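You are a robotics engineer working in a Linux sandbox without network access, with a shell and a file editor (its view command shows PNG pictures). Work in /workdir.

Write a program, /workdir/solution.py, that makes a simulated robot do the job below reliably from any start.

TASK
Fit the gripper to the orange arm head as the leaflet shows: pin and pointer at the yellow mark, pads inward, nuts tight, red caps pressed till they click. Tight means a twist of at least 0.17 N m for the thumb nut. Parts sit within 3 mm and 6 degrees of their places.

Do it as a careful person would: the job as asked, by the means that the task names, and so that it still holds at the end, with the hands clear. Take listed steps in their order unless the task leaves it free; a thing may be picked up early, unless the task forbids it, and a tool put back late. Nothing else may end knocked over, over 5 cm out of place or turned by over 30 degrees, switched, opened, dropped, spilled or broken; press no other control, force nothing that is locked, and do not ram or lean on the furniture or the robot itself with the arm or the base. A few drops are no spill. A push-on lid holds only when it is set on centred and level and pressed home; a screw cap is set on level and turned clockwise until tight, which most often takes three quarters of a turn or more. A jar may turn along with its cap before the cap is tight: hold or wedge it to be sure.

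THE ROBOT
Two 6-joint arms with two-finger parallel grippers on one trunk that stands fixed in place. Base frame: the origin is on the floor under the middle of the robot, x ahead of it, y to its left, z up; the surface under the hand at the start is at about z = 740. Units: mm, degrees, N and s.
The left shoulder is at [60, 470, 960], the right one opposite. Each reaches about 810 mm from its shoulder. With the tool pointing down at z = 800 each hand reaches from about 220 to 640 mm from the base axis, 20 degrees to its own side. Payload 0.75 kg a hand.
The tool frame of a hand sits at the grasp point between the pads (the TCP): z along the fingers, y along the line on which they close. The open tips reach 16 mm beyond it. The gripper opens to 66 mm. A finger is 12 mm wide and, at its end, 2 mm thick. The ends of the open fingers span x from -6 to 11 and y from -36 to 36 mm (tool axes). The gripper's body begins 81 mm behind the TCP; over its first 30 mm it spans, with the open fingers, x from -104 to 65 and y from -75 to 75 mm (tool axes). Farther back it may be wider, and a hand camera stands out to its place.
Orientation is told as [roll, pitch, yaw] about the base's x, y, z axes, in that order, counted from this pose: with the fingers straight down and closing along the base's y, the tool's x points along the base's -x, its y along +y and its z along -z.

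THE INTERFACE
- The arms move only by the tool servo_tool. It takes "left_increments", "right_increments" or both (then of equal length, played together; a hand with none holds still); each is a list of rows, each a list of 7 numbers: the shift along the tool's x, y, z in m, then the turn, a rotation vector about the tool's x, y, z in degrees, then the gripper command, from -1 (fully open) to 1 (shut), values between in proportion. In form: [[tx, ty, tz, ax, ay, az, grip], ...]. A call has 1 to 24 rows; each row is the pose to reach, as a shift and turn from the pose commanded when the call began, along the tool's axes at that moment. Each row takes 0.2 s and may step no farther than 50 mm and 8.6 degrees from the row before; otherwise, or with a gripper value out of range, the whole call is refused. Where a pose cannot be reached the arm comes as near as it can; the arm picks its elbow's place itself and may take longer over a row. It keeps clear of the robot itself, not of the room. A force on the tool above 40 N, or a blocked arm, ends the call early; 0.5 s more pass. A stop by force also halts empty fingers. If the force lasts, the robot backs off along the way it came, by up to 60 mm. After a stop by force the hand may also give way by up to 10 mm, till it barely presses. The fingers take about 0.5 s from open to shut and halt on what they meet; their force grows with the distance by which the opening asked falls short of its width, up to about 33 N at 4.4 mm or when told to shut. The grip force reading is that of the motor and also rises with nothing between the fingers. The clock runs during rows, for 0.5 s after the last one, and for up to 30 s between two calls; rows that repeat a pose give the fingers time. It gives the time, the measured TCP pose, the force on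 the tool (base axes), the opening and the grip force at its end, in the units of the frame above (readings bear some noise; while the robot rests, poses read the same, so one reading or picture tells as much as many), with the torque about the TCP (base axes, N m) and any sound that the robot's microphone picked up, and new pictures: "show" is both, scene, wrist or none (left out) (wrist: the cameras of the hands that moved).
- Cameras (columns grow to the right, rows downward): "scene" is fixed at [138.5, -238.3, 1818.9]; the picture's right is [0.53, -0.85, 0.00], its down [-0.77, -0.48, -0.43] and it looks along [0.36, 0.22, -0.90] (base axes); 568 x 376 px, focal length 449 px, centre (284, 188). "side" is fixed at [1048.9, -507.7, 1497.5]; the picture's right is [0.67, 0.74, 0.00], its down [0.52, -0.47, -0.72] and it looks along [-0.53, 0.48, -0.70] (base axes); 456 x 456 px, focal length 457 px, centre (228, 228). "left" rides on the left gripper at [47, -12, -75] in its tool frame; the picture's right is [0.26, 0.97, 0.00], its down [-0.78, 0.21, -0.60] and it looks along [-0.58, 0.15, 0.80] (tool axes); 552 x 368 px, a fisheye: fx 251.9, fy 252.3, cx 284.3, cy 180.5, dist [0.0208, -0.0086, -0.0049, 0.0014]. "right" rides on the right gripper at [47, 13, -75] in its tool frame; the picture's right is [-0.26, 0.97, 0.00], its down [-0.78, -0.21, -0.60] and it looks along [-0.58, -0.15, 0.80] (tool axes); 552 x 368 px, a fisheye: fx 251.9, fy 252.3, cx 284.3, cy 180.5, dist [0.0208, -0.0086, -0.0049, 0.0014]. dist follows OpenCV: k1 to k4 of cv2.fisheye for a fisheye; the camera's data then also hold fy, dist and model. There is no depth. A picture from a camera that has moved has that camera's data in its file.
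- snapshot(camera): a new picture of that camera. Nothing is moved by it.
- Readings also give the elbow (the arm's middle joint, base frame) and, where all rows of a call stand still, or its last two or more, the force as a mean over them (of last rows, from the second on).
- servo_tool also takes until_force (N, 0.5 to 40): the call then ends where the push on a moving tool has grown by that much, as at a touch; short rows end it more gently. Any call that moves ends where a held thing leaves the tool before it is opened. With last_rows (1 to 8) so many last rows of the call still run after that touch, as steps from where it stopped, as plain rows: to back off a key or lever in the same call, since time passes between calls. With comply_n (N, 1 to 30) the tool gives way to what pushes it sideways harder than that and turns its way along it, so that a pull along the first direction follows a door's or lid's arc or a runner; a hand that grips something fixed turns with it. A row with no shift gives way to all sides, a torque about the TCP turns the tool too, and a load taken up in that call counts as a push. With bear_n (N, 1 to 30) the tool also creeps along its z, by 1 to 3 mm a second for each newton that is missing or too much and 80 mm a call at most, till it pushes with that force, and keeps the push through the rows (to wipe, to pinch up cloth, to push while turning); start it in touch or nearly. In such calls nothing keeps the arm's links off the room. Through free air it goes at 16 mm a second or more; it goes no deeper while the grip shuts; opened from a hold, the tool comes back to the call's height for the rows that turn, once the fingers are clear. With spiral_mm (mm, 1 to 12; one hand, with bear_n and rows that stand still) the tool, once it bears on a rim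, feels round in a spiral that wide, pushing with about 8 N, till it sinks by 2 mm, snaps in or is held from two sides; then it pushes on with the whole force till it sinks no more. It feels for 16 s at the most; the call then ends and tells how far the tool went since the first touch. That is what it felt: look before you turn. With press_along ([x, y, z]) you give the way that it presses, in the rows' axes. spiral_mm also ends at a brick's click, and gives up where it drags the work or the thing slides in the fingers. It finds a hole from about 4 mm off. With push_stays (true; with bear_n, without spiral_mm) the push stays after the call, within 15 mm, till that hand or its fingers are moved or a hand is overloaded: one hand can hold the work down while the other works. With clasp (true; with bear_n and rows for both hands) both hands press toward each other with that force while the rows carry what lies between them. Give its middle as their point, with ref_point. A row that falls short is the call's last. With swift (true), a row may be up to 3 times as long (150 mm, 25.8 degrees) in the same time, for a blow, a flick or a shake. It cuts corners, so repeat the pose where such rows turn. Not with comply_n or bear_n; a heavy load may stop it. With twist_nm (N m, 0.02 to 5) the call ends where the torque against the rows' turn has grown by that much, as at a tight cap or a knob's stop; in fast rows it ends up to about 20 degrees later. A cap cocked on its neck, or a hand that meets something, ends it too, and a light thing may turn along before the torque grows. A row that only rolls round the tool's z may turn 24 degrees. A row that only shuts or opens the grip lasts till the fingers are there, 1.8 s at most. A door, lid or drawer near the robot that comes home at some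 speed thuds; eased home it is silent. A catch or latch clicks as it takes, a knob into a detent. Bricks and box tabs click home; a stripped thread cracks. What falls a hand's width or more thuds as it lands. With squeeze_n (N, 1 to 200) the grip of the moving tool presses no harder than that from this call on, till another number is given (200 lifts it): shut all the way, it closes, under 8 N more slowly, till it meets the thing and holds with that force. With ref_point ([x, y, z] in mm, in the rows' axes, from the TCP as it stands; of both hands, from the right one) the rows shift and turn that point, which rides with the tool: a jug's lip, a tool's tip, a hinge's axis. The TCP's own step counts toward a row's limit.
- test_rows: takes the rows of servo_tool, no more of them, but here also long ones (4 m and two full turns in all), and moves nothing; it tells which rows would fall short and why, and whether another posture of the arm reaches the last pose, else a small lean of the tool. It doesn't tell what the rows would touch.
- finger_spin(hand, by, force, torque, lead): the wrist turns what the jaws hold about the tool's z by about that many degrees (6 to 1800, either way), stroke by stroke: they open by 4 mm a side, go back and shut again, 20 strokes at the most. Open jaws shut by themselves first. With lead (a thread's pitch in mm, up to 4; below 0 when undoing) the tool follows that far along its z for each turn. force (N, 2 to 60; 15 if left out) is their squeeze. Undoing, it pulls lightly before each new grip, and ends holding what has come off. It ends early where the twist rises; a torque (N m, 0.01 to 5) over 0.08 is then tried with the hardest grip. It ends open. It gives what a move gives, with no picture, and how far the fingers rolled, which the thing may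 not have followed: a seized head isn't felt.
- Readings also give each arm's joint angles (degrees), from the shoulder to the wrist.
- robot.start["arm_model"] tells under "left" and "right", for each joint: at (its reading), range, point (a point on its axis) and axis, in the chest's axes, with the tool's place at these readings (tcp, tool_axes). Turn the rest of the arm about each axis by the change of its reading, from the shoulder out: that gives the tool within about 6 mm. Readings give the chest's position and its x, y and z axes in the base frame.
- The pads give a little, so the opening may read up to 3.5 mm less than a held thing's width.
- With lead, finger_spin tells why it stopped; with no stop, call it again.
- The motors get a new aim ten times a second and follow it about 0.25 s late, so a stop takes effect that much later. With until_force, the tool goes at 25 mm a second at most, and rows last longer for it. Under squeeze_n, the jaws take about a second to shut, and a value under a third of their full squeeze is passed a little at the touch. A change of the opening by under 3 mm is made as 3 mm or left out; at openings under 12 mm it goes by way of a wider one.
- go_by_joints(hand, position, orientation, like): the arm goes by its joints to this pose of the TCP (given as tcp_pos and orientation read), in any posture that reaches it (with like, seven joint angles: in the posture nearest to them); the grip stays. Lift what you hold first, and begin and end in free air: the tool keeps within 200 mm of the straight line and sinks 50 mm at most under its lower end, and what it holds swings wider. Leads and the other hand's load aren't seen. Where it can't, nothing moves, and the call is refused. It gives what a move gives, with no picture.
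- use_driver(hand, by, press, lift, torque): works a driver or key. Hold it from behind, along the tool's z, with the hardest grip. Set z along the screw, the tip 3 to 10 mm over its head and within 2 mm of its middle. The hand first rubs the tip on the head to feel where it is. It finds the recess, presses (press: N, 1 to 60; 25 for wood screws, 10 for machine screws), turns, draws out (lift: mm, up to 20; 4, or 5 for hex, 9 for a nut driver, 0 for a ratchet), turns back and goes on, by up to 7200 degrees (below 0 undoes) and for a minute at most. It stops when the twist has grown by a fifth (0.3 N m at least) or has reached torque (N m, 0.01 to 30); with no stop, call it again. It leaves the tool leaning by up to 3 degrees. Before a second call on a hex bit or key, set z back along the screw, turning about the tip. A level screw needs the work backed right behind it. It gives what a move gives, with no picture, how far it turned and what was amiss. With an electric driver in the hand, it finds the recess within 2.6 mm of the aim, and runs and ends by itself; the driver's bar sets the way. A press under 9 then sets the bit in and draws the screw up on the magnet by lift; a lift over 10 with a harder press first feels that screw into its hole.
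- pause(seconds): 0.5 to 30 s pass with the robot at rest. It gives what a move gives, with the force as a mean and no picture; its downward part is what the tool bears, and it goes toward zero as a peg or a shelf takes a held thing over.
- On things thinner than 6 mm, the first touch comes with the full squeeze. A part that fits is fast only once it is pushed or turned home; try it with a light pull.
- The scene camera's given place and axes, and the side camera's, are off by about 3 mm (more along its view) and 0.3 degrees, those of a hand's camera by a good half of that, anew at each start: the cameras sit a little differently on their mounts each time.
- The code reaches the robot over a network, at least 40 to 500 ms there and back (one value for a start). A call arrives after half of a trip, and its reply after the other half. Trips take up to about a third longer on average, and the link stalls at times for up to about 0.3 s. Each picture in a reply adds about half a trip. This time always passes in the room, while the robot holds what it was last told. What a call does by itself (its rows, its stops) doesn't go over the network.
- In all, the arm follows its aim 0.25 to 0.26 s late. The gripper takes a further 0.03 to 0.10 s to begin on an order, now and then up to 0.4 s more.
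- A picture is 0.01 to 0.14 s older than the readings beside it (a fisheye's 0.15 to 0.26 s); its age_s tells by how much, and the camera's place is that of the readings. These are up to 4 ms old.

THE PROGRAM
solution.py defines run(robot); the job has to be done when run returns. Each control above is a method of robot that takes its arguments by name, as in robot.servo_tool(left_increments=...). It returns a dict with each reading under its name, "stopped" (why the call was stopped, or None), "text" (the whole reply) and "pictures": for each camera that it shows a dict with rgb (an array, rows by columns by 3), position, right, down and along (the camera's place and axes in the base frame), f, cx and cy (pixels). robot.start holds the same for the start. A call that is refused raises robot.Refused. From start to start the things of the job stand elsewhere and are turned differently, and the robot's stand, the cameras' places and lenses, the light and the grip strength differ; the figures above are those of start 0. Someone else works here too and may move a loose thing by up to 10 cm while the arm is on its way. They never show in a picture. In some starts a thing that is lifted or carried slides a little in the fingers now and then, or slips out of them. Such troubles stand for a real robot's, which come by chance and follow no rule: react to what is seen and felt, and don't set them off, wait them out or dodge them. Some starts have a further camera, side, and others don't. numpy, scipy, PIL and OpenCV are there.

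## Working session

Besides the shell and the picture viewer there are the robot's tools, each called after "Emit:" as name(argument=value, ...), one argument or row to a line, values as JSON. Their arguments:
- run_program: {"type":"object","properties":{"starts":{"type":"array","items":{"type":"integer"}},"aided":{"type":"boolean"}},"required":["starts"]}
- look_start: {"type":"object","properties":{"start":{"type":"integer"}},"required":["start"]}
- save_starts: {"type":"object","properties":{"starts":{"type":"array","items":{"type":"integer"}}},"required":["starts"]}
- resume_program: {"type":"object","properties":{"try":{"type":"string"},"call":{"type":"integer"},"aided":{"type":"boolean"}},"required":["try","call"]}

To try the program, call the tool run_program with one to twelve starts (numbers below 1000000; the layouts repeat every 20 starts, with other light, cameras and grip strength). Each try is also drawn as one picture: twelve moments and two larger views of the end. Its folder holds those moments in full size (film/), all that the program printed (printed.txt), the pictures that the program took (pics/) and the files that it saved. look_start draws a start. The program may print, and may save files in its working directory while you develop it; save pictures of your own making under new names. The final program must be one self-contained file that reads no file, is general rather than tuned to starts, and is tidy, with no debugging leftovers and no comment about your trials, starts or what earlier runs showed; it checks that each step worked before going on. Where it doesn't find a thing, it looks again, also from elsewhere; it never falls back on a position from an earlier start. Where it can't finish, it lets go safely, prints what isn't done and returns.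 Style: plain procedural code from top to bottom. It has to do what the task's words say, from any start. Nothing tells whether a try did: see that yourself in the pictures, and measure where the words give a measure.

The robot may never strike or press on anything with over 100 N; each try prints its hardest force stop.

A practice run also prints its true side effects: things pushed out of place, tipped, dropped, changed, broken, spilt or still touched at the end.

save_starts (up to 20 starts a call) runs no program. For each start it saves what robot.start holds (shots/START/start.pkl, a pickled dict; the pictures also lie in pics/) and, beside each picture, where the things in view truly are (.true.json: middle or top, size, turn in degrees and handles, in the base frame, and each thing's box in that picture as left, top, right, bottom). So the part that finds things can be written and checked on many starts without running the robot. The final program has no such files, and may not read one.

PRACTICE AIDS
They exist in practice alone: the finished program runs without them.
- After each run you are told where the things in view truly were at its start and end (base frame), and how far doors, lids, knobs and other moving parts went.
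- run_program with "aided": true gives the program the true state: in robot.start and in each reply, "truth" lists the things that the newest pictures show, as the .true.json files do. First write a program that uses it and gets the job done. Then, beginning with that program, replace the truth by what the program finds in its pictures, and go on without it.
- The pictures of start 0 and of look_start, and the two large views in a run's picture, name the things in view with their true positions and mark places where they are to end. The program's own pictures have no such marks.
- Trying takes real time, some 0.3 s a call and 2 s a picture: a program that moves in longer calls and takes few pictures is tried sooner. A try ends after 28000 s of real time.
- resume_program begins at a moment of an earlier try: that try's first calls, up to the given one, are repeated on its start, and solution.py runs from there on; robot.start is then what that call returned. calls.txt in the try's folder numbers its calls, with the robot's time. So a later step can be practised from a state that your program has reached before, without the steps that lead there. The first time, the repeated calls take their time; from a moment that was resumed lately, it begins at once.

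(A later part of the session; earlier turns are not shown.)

```bash
cd /workdir && ls && cat b.sh && wc -l src/*.py exp/*.py && cat src/a_geometry.py src/b_shapes.py
```

```text
__pycache__
an1.py
b.sh
c1.py
c2.py
c3.py
c4.py
c5.py
dev.py
dv.py
e1.py
e1.txt
e2.py
e3.py
e4.py
e5.py
e6.py
e7.py
e8.py
exp
g1.py
g10.py
g2.py
g3.py
g4.py
g5.py
g6.py
g7.py
g8.py
g9.py
geo.py
head.pkl
headposes.pkl
heads.pkl
inhand.pkl
j1.py
j2.py
j3.py
j4.py
k1.py
k2.py
k3.py
l1.py
lib.py
m1.py
m1a.txt
m1b.txt
m2.py
m3.py
mk.py
mont.py
o1.py
p1.py
p2.py
pics
plot.py
r1.py
runs
s1.py
s2.py
s3.py
s4.py
shots
solution.py
src
start0
v1.py
v2.py
v3.py
v4.py
v5.py
v6.py
view
#!/bin/bash
cd /workdir; cat src/*.py > lib.py; if [ -n "$1" ]; then cat lib.py exp/tail.py exp/blob.py exp/$1.py > solution.py; else cp lib.py solution.py; fi; python -m py_compile solution.py
   121 src/a_geometry.py
   169 src/b_shapes.py
   285 src/c_vision.py
   355 src/d_motion.py
   161 src/e_plan.py
   415 src/f_job.py
     1 exp/blob.py
    23 exp/e1.py
    28 exp/e2.py
    19 exp/e3.py
    25 exp/e4.py
     0 exp/full.py
    71 exp/lib0.py
     6 exp/t1.py
     7 exp/t10.py
    64 exp/t11.py
    12 exp/t2.py
     5 exp/t3.py
    10 exp/t4.py
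    12 exp/t5.py
    33 exp/t6.py
    37 exp/t7.py
    32 exp/t8.py
    32 exp/t9.py
    87 exp/tail.py
  2010 total
"""Fit the gripper kit to the orange arm head, in the order of the leaflet.

Units are mm, degrees and N. A pose is a 4 x 4 matrix. The parts are found with the scene camera and measured with the
hand cameras, by fitting models of their shapes to the pictures. Each arm is first calibrated on the head's flange.
"""
import itertools
import re

import cv2
import numpy as np
from scipy.optimize import least_squares
from scipy.spatial import ConvexHull
from scipy.spatial.transform import Rotation

inv, norm = np.linalg.inv, np.linalg.norm


class Trouble(Exception):
    """A step did not work."""


# ---------------------------------------------------------------- poses and the arms' geometry

def pose(shift=(0, 0, 0), turn=(0, 0, 0)):
    T = np.eye(4)
    T[:3, :3] = cv2.Rodrigues(np.radians(np.array(turn, float)))[0]
    T[:3, 3] = shift
    return T


def twist(T):
    """The shift and the turn of a pose, as six numbers."""
    return np.r_[T[:3, 3], Rotation.from_matrix(T[:3, :3]).as_rotvec(degrees=True)]


def upright(x, y, z, yaw=0.0):
    return pose((x, y, z), (0, 0, yaw))


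def raised(T, height):
    return pose((0, 0, height)) @ T


def carried(T, points):
    return np.asarray(points, float) @ T[:3, :3].T + T[:3, 3]


def yaw_of(T):
    return np.degrees(np.arctan2(T[1, 0] - T[0, 1], T[0, 0] + T[1, 1]))


def tilt_of(T):
    return np.degrees(np.arccos(np.clip(T[2, 2], -1, 1)))


HANDS = ("left", "right")
SIDE = {"left": 1, "right": -1}
UPPER_ARM, FOREARM, HAND_LENGTH = np.hypot(59.5, 300), 300.05, 199.8
ELBOW_BEND = np.degrees(np.arctan2(59.5, 300))
JOINT_LOW = np.array([-175, -104, 2, -175, 0, -175])
JOINT_HIGH = np.array([175, 75, 178, 175, 126, 175])
DOWN = pose(turn=(0, 180, 0))
TIP = pose((5, 0, 15.5))  # the point between the fingertips, in the tool frame
OFF_CENTRE = -0.8  # where the fingers meet, along the tool's y


def shoulder(hand):
    return np.array([60, 470 * SIDE[hand], 960.0])


def links(hand, q):
    """The frames of the six joints and of the tool at these joint angles."""
    s = -SIDE[hand]
    frames = [pose(shoulder(hand), (0, 0, s * q[0]))]
    for shift, turn in (((0, 0, 0), (0, q[1], 0)), ((59.5, 0, 300), (0, q[2], 0)), ((0, 0, FOREARM), (0, 0, s * q[3])),
                        ((0, 0, 0), (0, q[4], 0)), ((0, 0, 0), (0, 0, s * q[5])), ((0, 0, HAND_LENGTH), (0, 0, 0))):
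        frames.append(frames[-1] @ pose(shift, turn))
    return frames


def forward(hand, q):
    return links(hand, q)[-1]


def jacobian(hand, q, point=None):
    """How a point of the tool shifts (mm) and the tool turns (degrees), in base axes, for a degree of each joint."""
    frames, s = links(hand, q), -SIDE[hand]
    point = frames[-1][:3, 3] if point is None else point
    axes = np.array([s * F[:3, 2] if i in (0, 3, 5) else F[:3, 1] for i, F in enumerate(frames[:6])])
    return np.c_[np.radians(np.cross(axes, [point - F[:3, 3] for F in frames[:6]])), axes].T


def difference(goal, T):
    """The shift and the turn, in base axes, that take T to the goal."""
    return np.r_[goal[:3, 3] - T[:3, 3], twist(goal @ inv(T))[3:]]


def wrist_reach(hand, T):
    """The way from the shoulder to the wrist for this tool pose."""
    return T[:3, 3] - HAND_LENGTH * T[:3, 2] - shoulder(hand)


def backward(hand, T):
    """The joint angles for this tool pose, or None where it is out of reach."""
    s, d = -SIDE[hand], wrist_reach(hand, T)
    cosine = (d @ d - UPPER_ARM ** 2 - FOREARM ** 2) / (2 * UPPER_ARM * FOREARM)
    if cosine > 1:
        return None
    bend, heading = np.arccos(cosine), np.degrees(np.arctan2(d[1], d[0]))
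    rise = np.arctan2(np.hypot(d[0], d[1]), d[2]) - np.arctan2(FOREARM * np.sin(bend), UPPER_ARM + FOREARM * cosine)
    M = (pose(turn=(0, 0, heading)) @ pose(turn=(0, np.degrees(rise + bend), 0))).T @ T
    wrist = np.degrees([s * np.arctan2(M[1, 2], M[0, 2]), np.arccos(np.clip(M[2, 2], -1, 1)),
                        s * np.arctan2(M[2, 1], -M[2, 0])])
    return np.r_[s * heading, np.degrees(rise) - ELBOW_BEND, np.degrees(bend) + ELBOW_BEND, wrist]


def tool_at(point, yaw=0.0, lean=0.0):
    """The tool pose with the fingertips at this point, leant about the closing line so that they point towards yaw."""
    return pose(point, (0, 0, yaw)) @ pose(turn=(0, -lean, 0)) @ DOWN @ inv(TIP)


# ---------------------------------------------------------------- shapes
# A model is a list of convex solids. Each has a colour for its top and one for its sides (None: no sure colour), and
# tells which of its edges show in a picture: t(op), b(ottom), v(ertical).

COLOURS = ("table", "grey", "dark", "yellow", "red", "orange", "blue", "hole", "gold")


def slab(outline, z0, z1, top=None, side=None, edges="tbv"):
    corners = np.array(outline, float)
    along = np.roll(corners, -1, 0) - corners
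    out = np.c_[along[:, 1], -along[:, 0]] / norm(along, axis=1)[:, None]
    planes = np.r_[np.c_[out, np.zeros(len(out)), -(out * corners).sum(1)], [[0, 0, -1, z0], [0, 0, 1, -z1]]]
    centre = corners.mean(0)
    return dict(corners=corners, planes=planes, centre=centre, radius=norm(corners - centre, axis=1).max(),
                z=(z0, z1), colours=(side, top), edges=edges)


def block(x0, x1, y0, y1, z0, z1, *looks):
    return slab([(x0, y0), (x1, y0), (x1, y1), (x0, y1)], z0, z1, *looks)


def strip(length, width, corner, z0, z1, *looks):
    x, y = length / 2, width / 2
    half = [(x, corner - y), (x, y - corner), (x - corner, y), (corner - x, y)]
    return slab(half + [(-a, -b) for a, b in half], z0, z1, *looks)


def rod(x, y, radius, z0, z1, top=None, side=None, edges="tbv"):
    return dict(centre=np.array([x, y], float), radius=radius, z=(z0, z1), colours=(side, top), edges=edges)


def spot(x, y, radius, z, colour=None):
    return rod(x, y, radius, z - 0.01, z + 0.03 - radius / 1000, colour, None, "t")


def placed(model, T):
    """The model as it stands upright at this pose."""
    flat, solids = upright(*T[:3, 3], yaw_of(T)), []
    for s in model:
        rest = (s["z"][0] + T[2, 3], s["z"][1] + T[2, 3], s["colours"][1], s["colours"][0], s["edges"])
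        if "corners" in s:
            solids.append(slab(s["corners"] @ flat[:2, :2].T + flat[:2, 3], *rest))
        else:
            solids.append(rod(*(flat[:2, :2] @ s["centre"] + flat[:2, 3]), s["radius"], *rest))
    return solids


TABLE_Z, FLANGE_Z = 740.0, 840.0
STUD_Y, PIN_Y, POST_X = 60.0, 35.0, 43.3
ROBOT_STAND = dict(block(-300, 160, -640, 640, 0, 835), margin=12)

# The head's origin is the middle of the flange's face; the yellow mark lies towards -y.
HEAD = [block(-107, 170, -108, 108, -100, -92, "dark", None, ""), rod(0, 0, 90, -92, -22, "orange", "orange", ""),
        block(60, 140, -66, 66, -92, -24, "orange", "orange", ""), block(140, 168, -25, 25, -92, -35, None, None, ""),
        rod(0, 0, 76, -22, 0, "grey", None, "t"), spot(0, 0, 14.6, 0),
        block(-12.6, 12.6, -98.7, -75, -19, -3, "yellow", "yellow"), block(-12.6, 12.6, 75, 98.7, -19, -3, "blue", "blue"),
        spot(0, -PIN_Y, 11.4, 0, "yellow"), spot(0, -PIN_Y, 7.2, 0), spot(0, PIN_Y, 11.4, 0, "blue"), spot(0, PIN_Y, 7.2, 0),
        rod(0, -STUD_Y, 4, 0, 37, None, None, "tbv"), rod(0, STUD_Y, 4, 0, 37, None, None, "tbv")]

# A part's origin is the middle of its underside. The plate's pin hole and the body's pointer lie towards +x, the
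# finger's pad towards -y.
CARRIAGE = [block(-15, 15, -24, 14.7, 42.2, 47.5, "grey"), block(-5, 5, -5, 5, 47.5, 58.5, "grey"),
            rod(0, 0, 3.6, 58.5, 68.4, None, None, "tv")]
MODELS = {
    "pin": [rod(0, 0, 6, 1.2, 23.8, "dark", "dark")],
    "ring": [rod(0, 0, 14, 1.2, 24, "yellow", "yellow"), spot(0, 0, 9, 24.4, "hole")],
    "plate": [strip(147.6, 50, 8, 0, 12, "blue", "blue"), spot(0, 0, 15.3, 12), spot(PIN_Y, 0, 7.4, 12, "hole"),
              spot(STUD_Y, 0, 5.3, 12, "hole"), spot(-STUD_Y, 0, 5.3, 12, "hole")],
    "body": [block(-20, 20, -62, 62, 0.5, 42.2, "dark", "dark"), strip(148, 32, 6.4, 0, 8, "grey"),
             slab([(74, -9.4), (86.5, 0), (74, 9.4)], 0, 8, "yellow", "yellow"),
             block(-8, 8, -19.3, 19.3, 42, 42.6, "grey", None, "t"), block(-14, 14, -68, -62, 6, 18, None, None, ""),
             spot(STUD_Y, 0, 4.8, 8), spot(-STUD_Y, 0, 4.8, 8)]
    + placed(CARRIAGE, upright(0, POST_X, 0)) + placed(CARRIAGE, upright(0, -POST_X, 0, 180)),
    "washer": [rod(0, 0, 11, 0.5, 8.5, "grey"), spot(0, 0, 4.5, 8.9, "hole")],
    "nut": [rod(0, 0, 12.15, 10.2, 24.2, "gold", "yellow"), rod(0, 0, 9, 0, 10.2, None, None, "bv")],
    "finger": [block(-12, 12, -15.3, 12, 0, 12, "grey"), block(-12, 12, -24, -15.3, 0, 54.8, "grey"),
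               block(-10, 10, -28, -24, 27, 53, "dark", "dark"), block(-5.5, 5.5, -5.5, 5.5, 12, 12.03, "hole", None, "t")],
    "cap": [rod(0, 0, 9, 0, 14.5, "red", "red", "bv"), rod(0, 0, 6, 14.5, 17, "red", "red", "t")],
}
ROUND = ("pin", "ring", "washer", "nut", "cap")

# One of the robot's fingers, as sections along the tool's z: z, x from, x to, and how far its inner and outer faces
# stand outside the opening.
JAW = np.array([[15.5, 0.6, 9.9, 0, 1.5], [0, -5, 12.9, 1.6, 7.1], [-20, -12.5, 16.6, 3.8, 17], [-38, -19.6, 20.1, 5.8, 25],
                [-46, -24, 30, 6.7, 26], [-58, -27, 31, 8, 27], [-62, -27, 18, 8, 27], [-84, -20, 18, 8, 27]])


def jaw_corners(section, opening, side):
    z, x0, x1, inner, outer = section
    return np.array([[x, side * (opening / 2 + y), z] for x, y in ((x0, inner), (x1, inner), (x1, outer), (x0, outer))])


def jaw_solids(opening):
    """Both fingers in the tool frame, a little oversize, as what they hide in a hand camera's picture."""
    hulls = [ConvexHull(np.concatenate([jaw_corners(s, opening, side) for s in part]))
             for side in (1, -1) for part in (JAW[:4], JAW[3:7], JAW[6:])]
    return [dict(planes=hull.equations - [0, 0, 0, 0.9]) for hull in hulls]


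def extent(model):
    """The middle of a model and the radius of a ball round it."""
    low = np.min([np.r_[s["corners"].min(0) if "corners" in s else s["centre"] - s["radius"], s["z"][0]] for s in model], 0)
    high = np.max([np.r_[s["corners"].max(0) if "corners" in s else s["centre"] + s["radius"], s["z"][1]] for s in model], 0)
    return (low + high) / 2, np.hypot((high - low)[:2].max(), high[2] - low[2]) / 2


def cast(model, origin, rays):
    """For each ray: how far it goes before it meets the model, and the index of the colour there (-1: none sure)."""
    nearest, colour = np.full(len(rays), np.inf), np.full(len(rays), -1)
    rays = np.where(abs(rays) < 1e-9, 1e-9, rays)
    for s in model:
        if "planes" in s:
            slope = s["planes"][:, :3] @ rays.T
            t = -(s["planes"] @ np.r_[origin, 1])[:, None] / slope
            enter, leave = np.where(slope < 0, t, 0).max(0), np.where(slope > 0, t, np.inf).min(0)
        else:
            d, a = origin[:2] - s["centre"], rays[:, 0] ** 2 + rays[:, 1] ** 2
            mid = -(rays[:, :2] @ d) / a
            half = np.sqrt(np.maximum(mid ** 2 - (d @ d - s["radius"] ** 2) / a, 0))
            t = (np.array(s["z"])[:, None] - origin[2]) / rays[:, 2]
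            enter, leave = np.maximum(np.maximum(mid - half, t.min(0)), 0), np.minimum(mid + half, t.max(0))
        hit = (enter < leave) & (enter < nearest)
        nearest[hit] = enter[hit]
        if "colours" in s:
            side, top = (COLOURS.index(c) if c else -1 for c in s["colours"])
            colour[hit] = np.where(origin[2] + enter[hit] * rays[hit, 2] > s["z"][1] - 1e-3, top, side)
    return nearest, colour


def edge_points(model, eye, spacing):
    """Points along the model's edges as seen from the eye, and the edges' directions there."""
    points, directions, lines = [], [], []
    for s in model:
        z0, z1 = s["z"]
        levels = [z for flag, z in (("b", z0), ("t", z1)) if flag in s["edges"]]
        if "corners" in s:
            posts = s["corners"]
            lines += [((*a, z), (*b, z)) for z in levels for a, b in zip(posts, np.roll(posts, -1, 0))]
        else:
            count = max(12, int(2 * np.pi * s["radius"] / spacing))
            angles = np.arange(count) * 2 * np.pi / count
            out = np.c_[np.cos(angles), np.sin(angles)]
            for z in levels:
                points.append(np.c_[s["centre"] + s["radius"] * out, np.full(count, z)])
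                directions.append(np.c_[-out[:, 1], out[:, 0], np.zeros(count)])
            d = eye[:2] - s["centre"]
            grazing = np.arctan2(d[1], d[0]) + np.arccos(min(1, s["radius"] / norm(d))) * np.array([1, -1])
            posts = s["centre"] + s["radius"] * np.c_[np.cos(grazing), np.sin(grazing)]
        if "v" in s["edges"]:
            lines += [((*a, z0), (*a, z1)) for a in posts]
    for a, b in np.array(lines):
        count = max(2, int(norm(b - a) / spacing))
        points.append(a + np.outer((np.arange(count) + 0.7) / (count + 0.4), b - a))
        directions.append(np.tile((b - a) / norm(b - a), (count, 1)))
    return np.concatenate(points), np.concatenate(directions)


def distances(model, points):
    """How far each point stays outside the model's solids, taken as columns that reach down to the table."""
    least = np.full(len(points), np.inf)
    for s in model:
        if "planes" in s:
            beside = (s["planes"][:-2, :2] @ points[:, :2].T + s["planes"][:-2, 3:]).max(0)
        else:
            beside = norm(points[:, :2] - s["centre"], axis=1) - s["radius"]
        least = np.minimum(least, np.maximum(beside, points[:, 2] - s["z"][1]) - s.get("margin", 0))
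    return least
```

```bash
cd /workdir && cat src/c_vision.py
```

```text
# ---------------------------------------------------------------- pictures
# A view holds a picture, its camera's lens and pose, a map for each colour, and the robot's fingers in front of it.

def ramp(value, low, high):
    return np.clip((value - low) / (high - low), 0, 1)


def table_colour(rgb):
    """The colour of the green table in this picture, or None where too little of it shows."""
    pixels = rgb[::2, ::2].reshape(-1, 3).astype(np.float32)
    green = (pixels[:, 1] > 1.07 * pixels[:, 0]) & (pixels[:, 1] > 1.07 * pixels[:, 2]) & (pixels[:, 1] > 50)
    return np.median(pixels[green], 0) if green.mean() > 0.04 else None


def colour_maps(smooth, table):
    """How well each pixel goes with each of the colours, after balancing the picture on the table's green."""
    balanced = smooth * np.float32([117, 150, 122] / table)
    bright = balanced.max(2) / 150
    r, g, b = np.log(balanced + 8).transpose(2, 0, 1)
    green, warm = ramp(g - (r + b) / 2, 0.09, 0.17), (r - b) / 2
    plain = 1 - ramp(abs(warm), 0.1, 0.22)
    table = green * plain * ramp(bright, 0.25, 0.45)
    dark = np.maximum((1 - table) * plain * ramp(bright, 0.95, 0.6), ramp(bright, 0.42, 0.28))
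    yellow = ramp(g - b, 0.22, 0.45) * ramp(warm, 0.08, 0.2) * ramp(r - g, 0.65, 0.45)
    return np.dstack([table, (1 - green) * plain * ramp(bright, 0.4, 0.65), dark, yellow,
                      ramp(r - g, 0.2, 0.55) * ramp(g - b, 0.45, 0.25), ramp(r - g, 0.35, 0.55) * ramp(g - b, 0.15, 0.35),
                      ramp(-warm, 0.15, 0.3), np.maximum.reduce([table, dark, ramp(bright, 0.85, 0.6)]),
                      yellow * ramp(bright, 0.6, 0.85)])


def camera_pose(picture):
    T = pose(picture["position"])
    T[:3, :3] = Rotation.from_matrix(np.transpose([picture[axis] for axis in ("right", "down", "along")])).as_matrix()
    return T


def make_view(picture, camera, table):
    smooth = cv2.GaussianBlur(picture["rgb"].astype(np.float32), (0, 0), 0.6)
    return dict(lens=picture, pose=camera, smooth=smooth, maps=colour_maps(smooth, table), jaws=[], tool=np.eye(4))


def pixels_of(view, points):
    lens, (x, y, z) = view["lens"], carried(inv(view["pose"]), points).T
    if lens.get("model") != "fisheye":
        z = np.maximum(z, 1e-6)
        return np.c_[lens["cx"] - 0.5 + lens["f"] * x / z, lens["cy"] - 0.5 + lens["f"] * y / z]
    off_axis = np.maximum(np.hypot(x, y), 1e-9)
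    angle = np.minimum(np.arctan2(off_axis, z), 1.5)
    scale = angle * np.polyval([*lens["dist"][::-1], 1], angle ** 2) / off_axis
    return np.c_[lens["cx"] + lens["f"] * scale * x, lens["cy"] + lens["fy"] * scale * y]


def sample(image, pixels):
    """The image's values at a grid of pixel positions."""
    pixels = np.clip(pixels, -9, 9999).astype(np.float32)
    return cv2.remap(image, pixels[..., 0], pixels[..., 1], cv2.INTER_LINEAR)


def shown(view, points, others=(), depth=0.0):
    """Which points lie in the picture and are not hidden by the fingers or the other solids (up to depth behind them)."""
    eye, lens = view["pose"][:3, 3], view["lens"]
    pixels, rays = pixels_of(view, points), points - eye
    seen = ((pixels > 3) & (pixels < np.array(view["smooth"].shape[1::-1]) - 4)).all(1)
    nearest = cast(others, eye, rays)[0]
    if view["jaws"]:
        seen &= np.hypot(pixels[:, 0] - lens["cx"], pixels[:, 1] - lens["cy"]) < 1.05 * lens["f"]
        to_tool = inv(view["tool"])
        nearest = np.minimum(nearest, cast(view["jaws"], carried(to_tool, eye), rays @ to_tool[:3, :3].T)[0])
    return seen & (nearest > 1 + (depth - 0.5) / norm(rays, axis=1))


def match_colours(view, model, T, reach, others=(), on_table=True):
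    """Slide the model's image by up to reach mm over the picture. Gives the best score (0 to 1) and the pose there."""
    middle, radius = extent(model)
    eye, target = view["pose"][:3, 3], carried(T, middle)
    line = (target - eye) / norm(target - eye)
    across = np.cross(line, view["pose"][:3, 1])
    across = np.array([across, np.cross(line, across)]) / norm(across)
    cell = min(radius / 13, 3.0)
    inner, slide = int(radius * 1.15 / cell) + 4, int(np.ceil(reach / cell))
    steps = np.arange(-inner - slide, inner + slide + 1) * cell
    grid = target + steps[:, None, None] * across[1] + steps[None, :, None] * across[0]
    points, size, core = grid.reshape(-1, 3), len(steps), slice(slide, len(steps) - slide)
    known = shown(view, points, others, 3 * radius if on_table else 0).reshape(size, size).astype(np.float32)
    maps = sample(view["maps"], pixels_of(view, points).reshape(size, size, 2))
    depth, colour = cast(model, carried(inv(T), eye), (grid[core, core].reshape(-1, 3) - eye) @ T[:3, :3])
    body, colour = np.isfinite(depth).reshape(2 * inner + 1, -1).astype(np.uint8), colour.reshape(2 * inner + 1, -1)
    if on_table:
        colour[(cv2.dilate(body, np.ones((7, 7))) > 0) & (body == 0)] = COLOURS.index("table")
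    misfit, weight, total = 0, 0, 0
    for index in np.unique(colour[colour >= 0]):
        mask = (colour == index).astype(np.float32)
        agree = cv2.matchTemplate(maps[..., index] * known, mask / mask.sum(), cv2.TM_CCORR)
        share, say = cv2.matchTemplate(known, mask / mask.sum(), cv2.TM_CCORR), mask.sum() ** 0.4
        misfit = misfit + say * share * np.log(0.04 + 0.96 * np.clip(agree / (share + 1e-3), 0, 1))
        weight, total = weight + say * share, total + say
    inside = cv2.matchTemplate(known, np.float32(body / body.sum()), cv2.TM_CCORR)
    scores = np.exp(misfit / (weight + 1e-3 * total)) * np.clip(0.85 + 0.15 * inside, 0, 1) * ramp(inside, 0.05, 0.45)
    row, column = np.unravel_index(scores.argmax(), scores.shape)
    ray = grid[inner + row, inner + column] - eye
    ray *= (target[2] - eye[2]) / min(ray[2], -1e-3) if on_table else norm(target - eye) / norm(ray)
    return float(scores[row, column]), pose(eye + ray - target) @ T


def nearest_edges(view, pixels, normals, width):
    """For each pixel: how far along its normal the likeliest edge lies, and how clear that edge is (0 to 1)."""
    steps = np.arange(-int(5 * width + 3), int(5 * width + 3) + 1) * 0.5
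    profile = sample(view["smooth"], pixels[:, None] + normals[:, None] * steps[:, None])
    slope = norm(profile[:, 2:] - profile[:, :-2], axis=2)
    before, here, after, steps = slope[:, :-2], slope[:, 1:-1], slope[:, 2:], steps[2:-2]
    clear = here ** 2 / (here ** 2 + 64) * (here > before) * (here >= after)
    best = np.arange(len(pixels)), (clear * np.exp(-0.5 * (steps / width) ** 2)).argmax(1)
    fine = 0.25 * (before - after)[best] / np.minimum((before - 2 * here + after)[best], -1e-6)
    return steps[best[1]] + np.clip(fine, -0.5, 0.5), clear[best]


def fit_edges(view, model, T, spread, widths=(3, 2, 1.5, 1), others=(), pivot=None):
    """Move the model till its edges lie on the picture's. Spread tells how unsure its pose is, in the pivot's frame.

    Gives the share of its edges that were found, the pose, and what the picture tells about it (an information matrix).
    """
    pivot = T if pivot is None else pivot
    local, eye, x = inv(pivot) @ T, view["pose"][:3, 3], np.zeros(6)
    prior = np.diag(1 / np.array(spread, float) ** 2)
    for width in widths:
        now = pivot @ pose(x[:3], x[3:]) @ local
        own_eye = carried(inv(now), eye)
        points, directions = edge_points(model, own_eye, 3 * norm(own_eye) / view["lens"]["f"])
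        rays = points - own_eye
        seen = (cast(model, own_eye, rays)[0] > 1 - 0.5 / norm(rays, axis=1)) & shown(view, carried(now, points), others)
        if seen.sum() < 8:
            return 0.0, T, np.zeros((6, 6))
        points, directions = points[seen], directions[seen]
        pixels = pixels_of(view, carried(now, points))
        normals = (pixels_of(view, carried(now, points + 0.1 * directions)) - pixels)[:, ::-1] * [-1, 1]
        normals /= norm(normals, axis=1)[:, None] + 1e-9
        miss, clear = nearest_edges(view, pixels, normals, width)
        moved = [pixels_of(view, carried(pivot @ pose(y[:3], y[3:]) @ local, points)) for y in x + 0.01 * np.eye(6)]
        slope, step = ((np.array(moved) - pixels) * normals).sum(2).T / 0.01, np.zeros(6)
        for _ in range(8):
            weight = clear / (1 + ((miss - slope @ step) / (0.6 * width)) ** 2) ** 2
            information = slope.T @ (weight[:, None] * slope)
            step = np.linalg.solve(information + prior, slope.T @ (weight * miss) - prior @ x)
        x += step
    found = (ramp(clear, 0.1, 0.5) * ramp(abs(miss - slope @ step), 1.4, 0.7)).mean()
    return float(found), pivot @ pose(x[:3], x[3:]) @ local, information


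# ---------------------------------------------------------------- finding things on the table

MAP_CELL = 2.0
MAP_X, MAP_Y = np.meshgrid(np.arange(170, 900, MAP_CELL), np.arange(-640, 640, MAP_CELL), indexing="ij")
MAIN_COLOUR = dict(pin="dark", ring="yellow", plate="blue", body="grey", washer="grey", nut="yellow", finger="grey", cap="red")


def map_points(mask, z):
    return np.c_[MAP_X[mask], MAP_Y[mask], np.full(mask.sum(), z)]


def from_above(view, z, others=()):
    """The colour maps on a level plane, and where that plane is in sight."""
    points = map_points(np.ones(MAP_X.shape, bool), z)
    seen = shown(view, points, others) & (distances(others, points - [0, 0, 20]) > 6)
    return sample(view["maps"], pixels_of(view, points).reshape(*MAP_X.shape, 2)), seen.reshape(MAP_X.shape)


def patches(mask):
    """The connected patches of a map, largest first, each as a mask."""
    _, labels, stats, _ = cv2.connectedComponentsWithStats(mask.astype(np.uint8))
    return [labels == i + 1 for i in np.argsort(-stats[1:, cv2.CC_STAT_AREA]) if stats[i + 1, cv2.CC_STAT_AREA] >= 12]


def disc(size):
    return cv2.getStructuringElement(cv2.MORPH_ELLIPSE, (int(size / MAP_CELL) | 1,) * 2)


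def opened(mask, size):
    return cv2.morphologyEx(mask.astype(np.uint8), cv2.MORPH_OPEN, disc(size)) > 0


def grown(mask, size):
    return cv2.dilate(mask.astype(np.uint8), disc(2 * size)) > 0


def find_head(view):
    """The score and the pose of the arm head in a view from afar."""
    maps, seen = from_above(view, FLANGE_Z - 20)
    best = (0.0, None)
    for patch in patches(opened((maps[..., COLOURS.index("orange")] > 0.5) & seen, 8))[:2]:
        for yaw in range(0, 360, 20):
            guess = upright(MAP_X[patch].mean(), MAP_Y[patch].mean(), FLANGE_Z, yaw) @ pose((-50, 0, 0))
            best = max(best, match_colours(view, HEAD, guess, 70, on_table=False), key=lambda match: match[0])
    if best[1] is None:
        return best
    eye, line = view["pose"][:3, 3], best[1][:3, 3] - view["pose"][:3, 3]
    level = upright(*(eye + line * (FLANGE_Z - eye[2]) / line[2]), yaw_of(best[1]))
    score, T = max((match_colours(view, HEAD, level @ pose(turn=(0, 0, turn)), 9, on_table=False)
                    for turn in range(-12, 13, 4)), key=lambda match: match[0])
    return score, fit_edges(view, HEAD, upright(*T[:2, 3], FLANGE_Z, yaw_of(T)), (5, 5, 0.1, 0.01, 0.01, 4), (2, 1.5, 1))[1]


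def distance_to(mask):
    return MAP_CELL * cv2.distanceTransform((~mask).astype(np.uint8), cv2.DIST_L2, 5)


def map_table(views, head):
    """A map of the distance to the table's edge, and the walls: the leaflet's stand and what lies beyond the table.

    Walls are wide patches that no view shows green. They rise in steps, each given as its top and the distance to it.
    """
    bare, seen, table = np.zeros((3, *MAP_X.shape), bool)
    for view in views:
        maps, in_sight = from_above(view, TABLE_Z, head)
        bare, seen = bare | opened(in_sight & (maps[..., 0] > 0.6), 14), seen | in_sight
    cv2.fillConvexPoly(table.view(np.uint8), cv2.convexHull(cv2.findNonZero(opened(bare, 40).view(np.uint8))), 1)
    behind = np.maximum.accumulate(opened(seen & ~bare & (MAP_X > 340), 136), 0)
    widened = cv2.dilate(behind.astype(np.uint8), np.ones((1, 41))) > 0
    return distance_to(~table), [(TABLE_Z + top, distance_to(behind & np.pad(widened, ((cells, 0), (0, 0)))[:len(behind)]))
                                 for cells, top in ((0, 80), (15, 160), (35, 280))]


def on_map(grid, points):
    cells = ((points[:, :2] - [MAP_X[0, 0], MAP_Y[0, 0]]) / MAP_CELL + 0.5).astype(int)
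    return grid[tuple(np.clip(cells, 0, np.array(grid.shape) - 1).T)]


def share_shown(view, kind, T, others):
    return shown(view, carried(T, edge_points(MODELS[kind], np.array([1.0, 0, 0]), 6)[0]) + [0, 0, 2], others).mean()


def match_part(view, kind, T, reach, turns, others):
    """The best colour match of a part that stands on the table near this pose, among these turns."""
    turns = (0,) if kind in ROUND else turns
    return max((match_colours(view, MODELS[kind], T @ pose(turn=(0, 0, turn)), reach, others) for turn in turns),
               key=lambda match: match[0])


def measure_part(view, kind, T, others):
    """Fit a part that stands on the table at about this pose, either way round. Gives a score and its pose."""
    model, best = MODELS[kind], (0.0, T)
    turn = 0.01 if kind in ROUND else 8
    for flip in {"plate": (0, 180), "body": (0, 180), "finger": (0, 45, -45, 90, -90, 180)}.get(kind, (0,)):
        middle = pose(extent(model)[0] * [kind != "body", 1, 0])
        start = upright(*T[:2, 3], TABLE_Z, yaw_of(T)) @ middle @ pose(turn=(0, 0, flip)) @ inv(middle)
        start = match_part(view, kind, start, 10, (-14, -7, 0, 7, 14), others)[1]
        found, fit, _ = fit_edges(view, model, start, (4, 4, 0.6, 0.01, 0.01, turn), (4, 3, 2, 1.5, 1), others)
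        score = np.sqrt(found * match_colours(view, model, fit, 1, others)[0])
        best = max(best, (score, fit), key=lambda match: match[0])
    return best


def explain_patch(view, patch, maps, kinds, others):
    """The part that explains most of a patch on the map, as (score, kind, pose, the cells that it covers), or None."""
    cells, eye, options = map_points(patch, TABLE_Z + 6), view["pose"][:3, 3], []
    (x, y), radius = cv2.minEnclosingCircle(np.float32(cells[:, :2]))
    for kind in kinds:
        size = extent(MODELS[kind])[1]
        if maps[patch, COLOURS.index(MAIN_COLOUR[kind])].sum() * MAP_CELL ** 2 < 0.08 * size ** 2 or radius < 0.3 * size:
            continue
        reach = min(max(radius - size, 0), 80) + 0.6 * size + 4
        score, T = match_part(view, kind, upright(x, y, TABLE_Z), reach, range(0, 360, 20), others)
        if score > 0.5:
            score, T = measure_part(view, kind, T, others)
            covered = patch.copy()
            covered[patch] = np.isfinite(cast(placed(MODELS[kind], T), eye, cells - eye)[0])
            if score > 0.62 and covered.sum() * MAP_CELL ** 2 > 0.3 * size ** 2:
                options.append((score, kind, T, covered))
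    return max(options, key=lambda option: option[0] * option[3].sum() ** 0.12, default=None)


def find_parts(view, kinds, others, walls):
    """The parts of these kinds that stand on the table in a hand camera's view, each with how sure that is."""
    maps, seen = from_above(view, TABLE_Z + 6, others)
    eye, parts = view["pose"][:3, 3], []
    near = (MAP_X - eye[0]) ** 2 + (MAP_Y - eye[1]) ** 2 + (TABLE_Z - eye[2]) ** 2 < 560 ** 2
    waiting = patches(opened((maps[..., 0] < 0.5) & seen & near & (walls[0][1] > 6), 5))
    while waiting:
        patch = waiting.pop()
        best = explain_patch(view, patch, maps, kinds, others)
        if best:
            score, kind, T, covered = best
            sure = score * (0.5 + 0.5 * share_shown(view, kind, T, others)) * (1 - norm(T[:3, 3] - eye) / 2500)
            parts.append(dict(kind=kind, pose=T, sure=sure))
            waiting += patches(opened(patch & ~grown(covered, 7), 7))
    return parts
```

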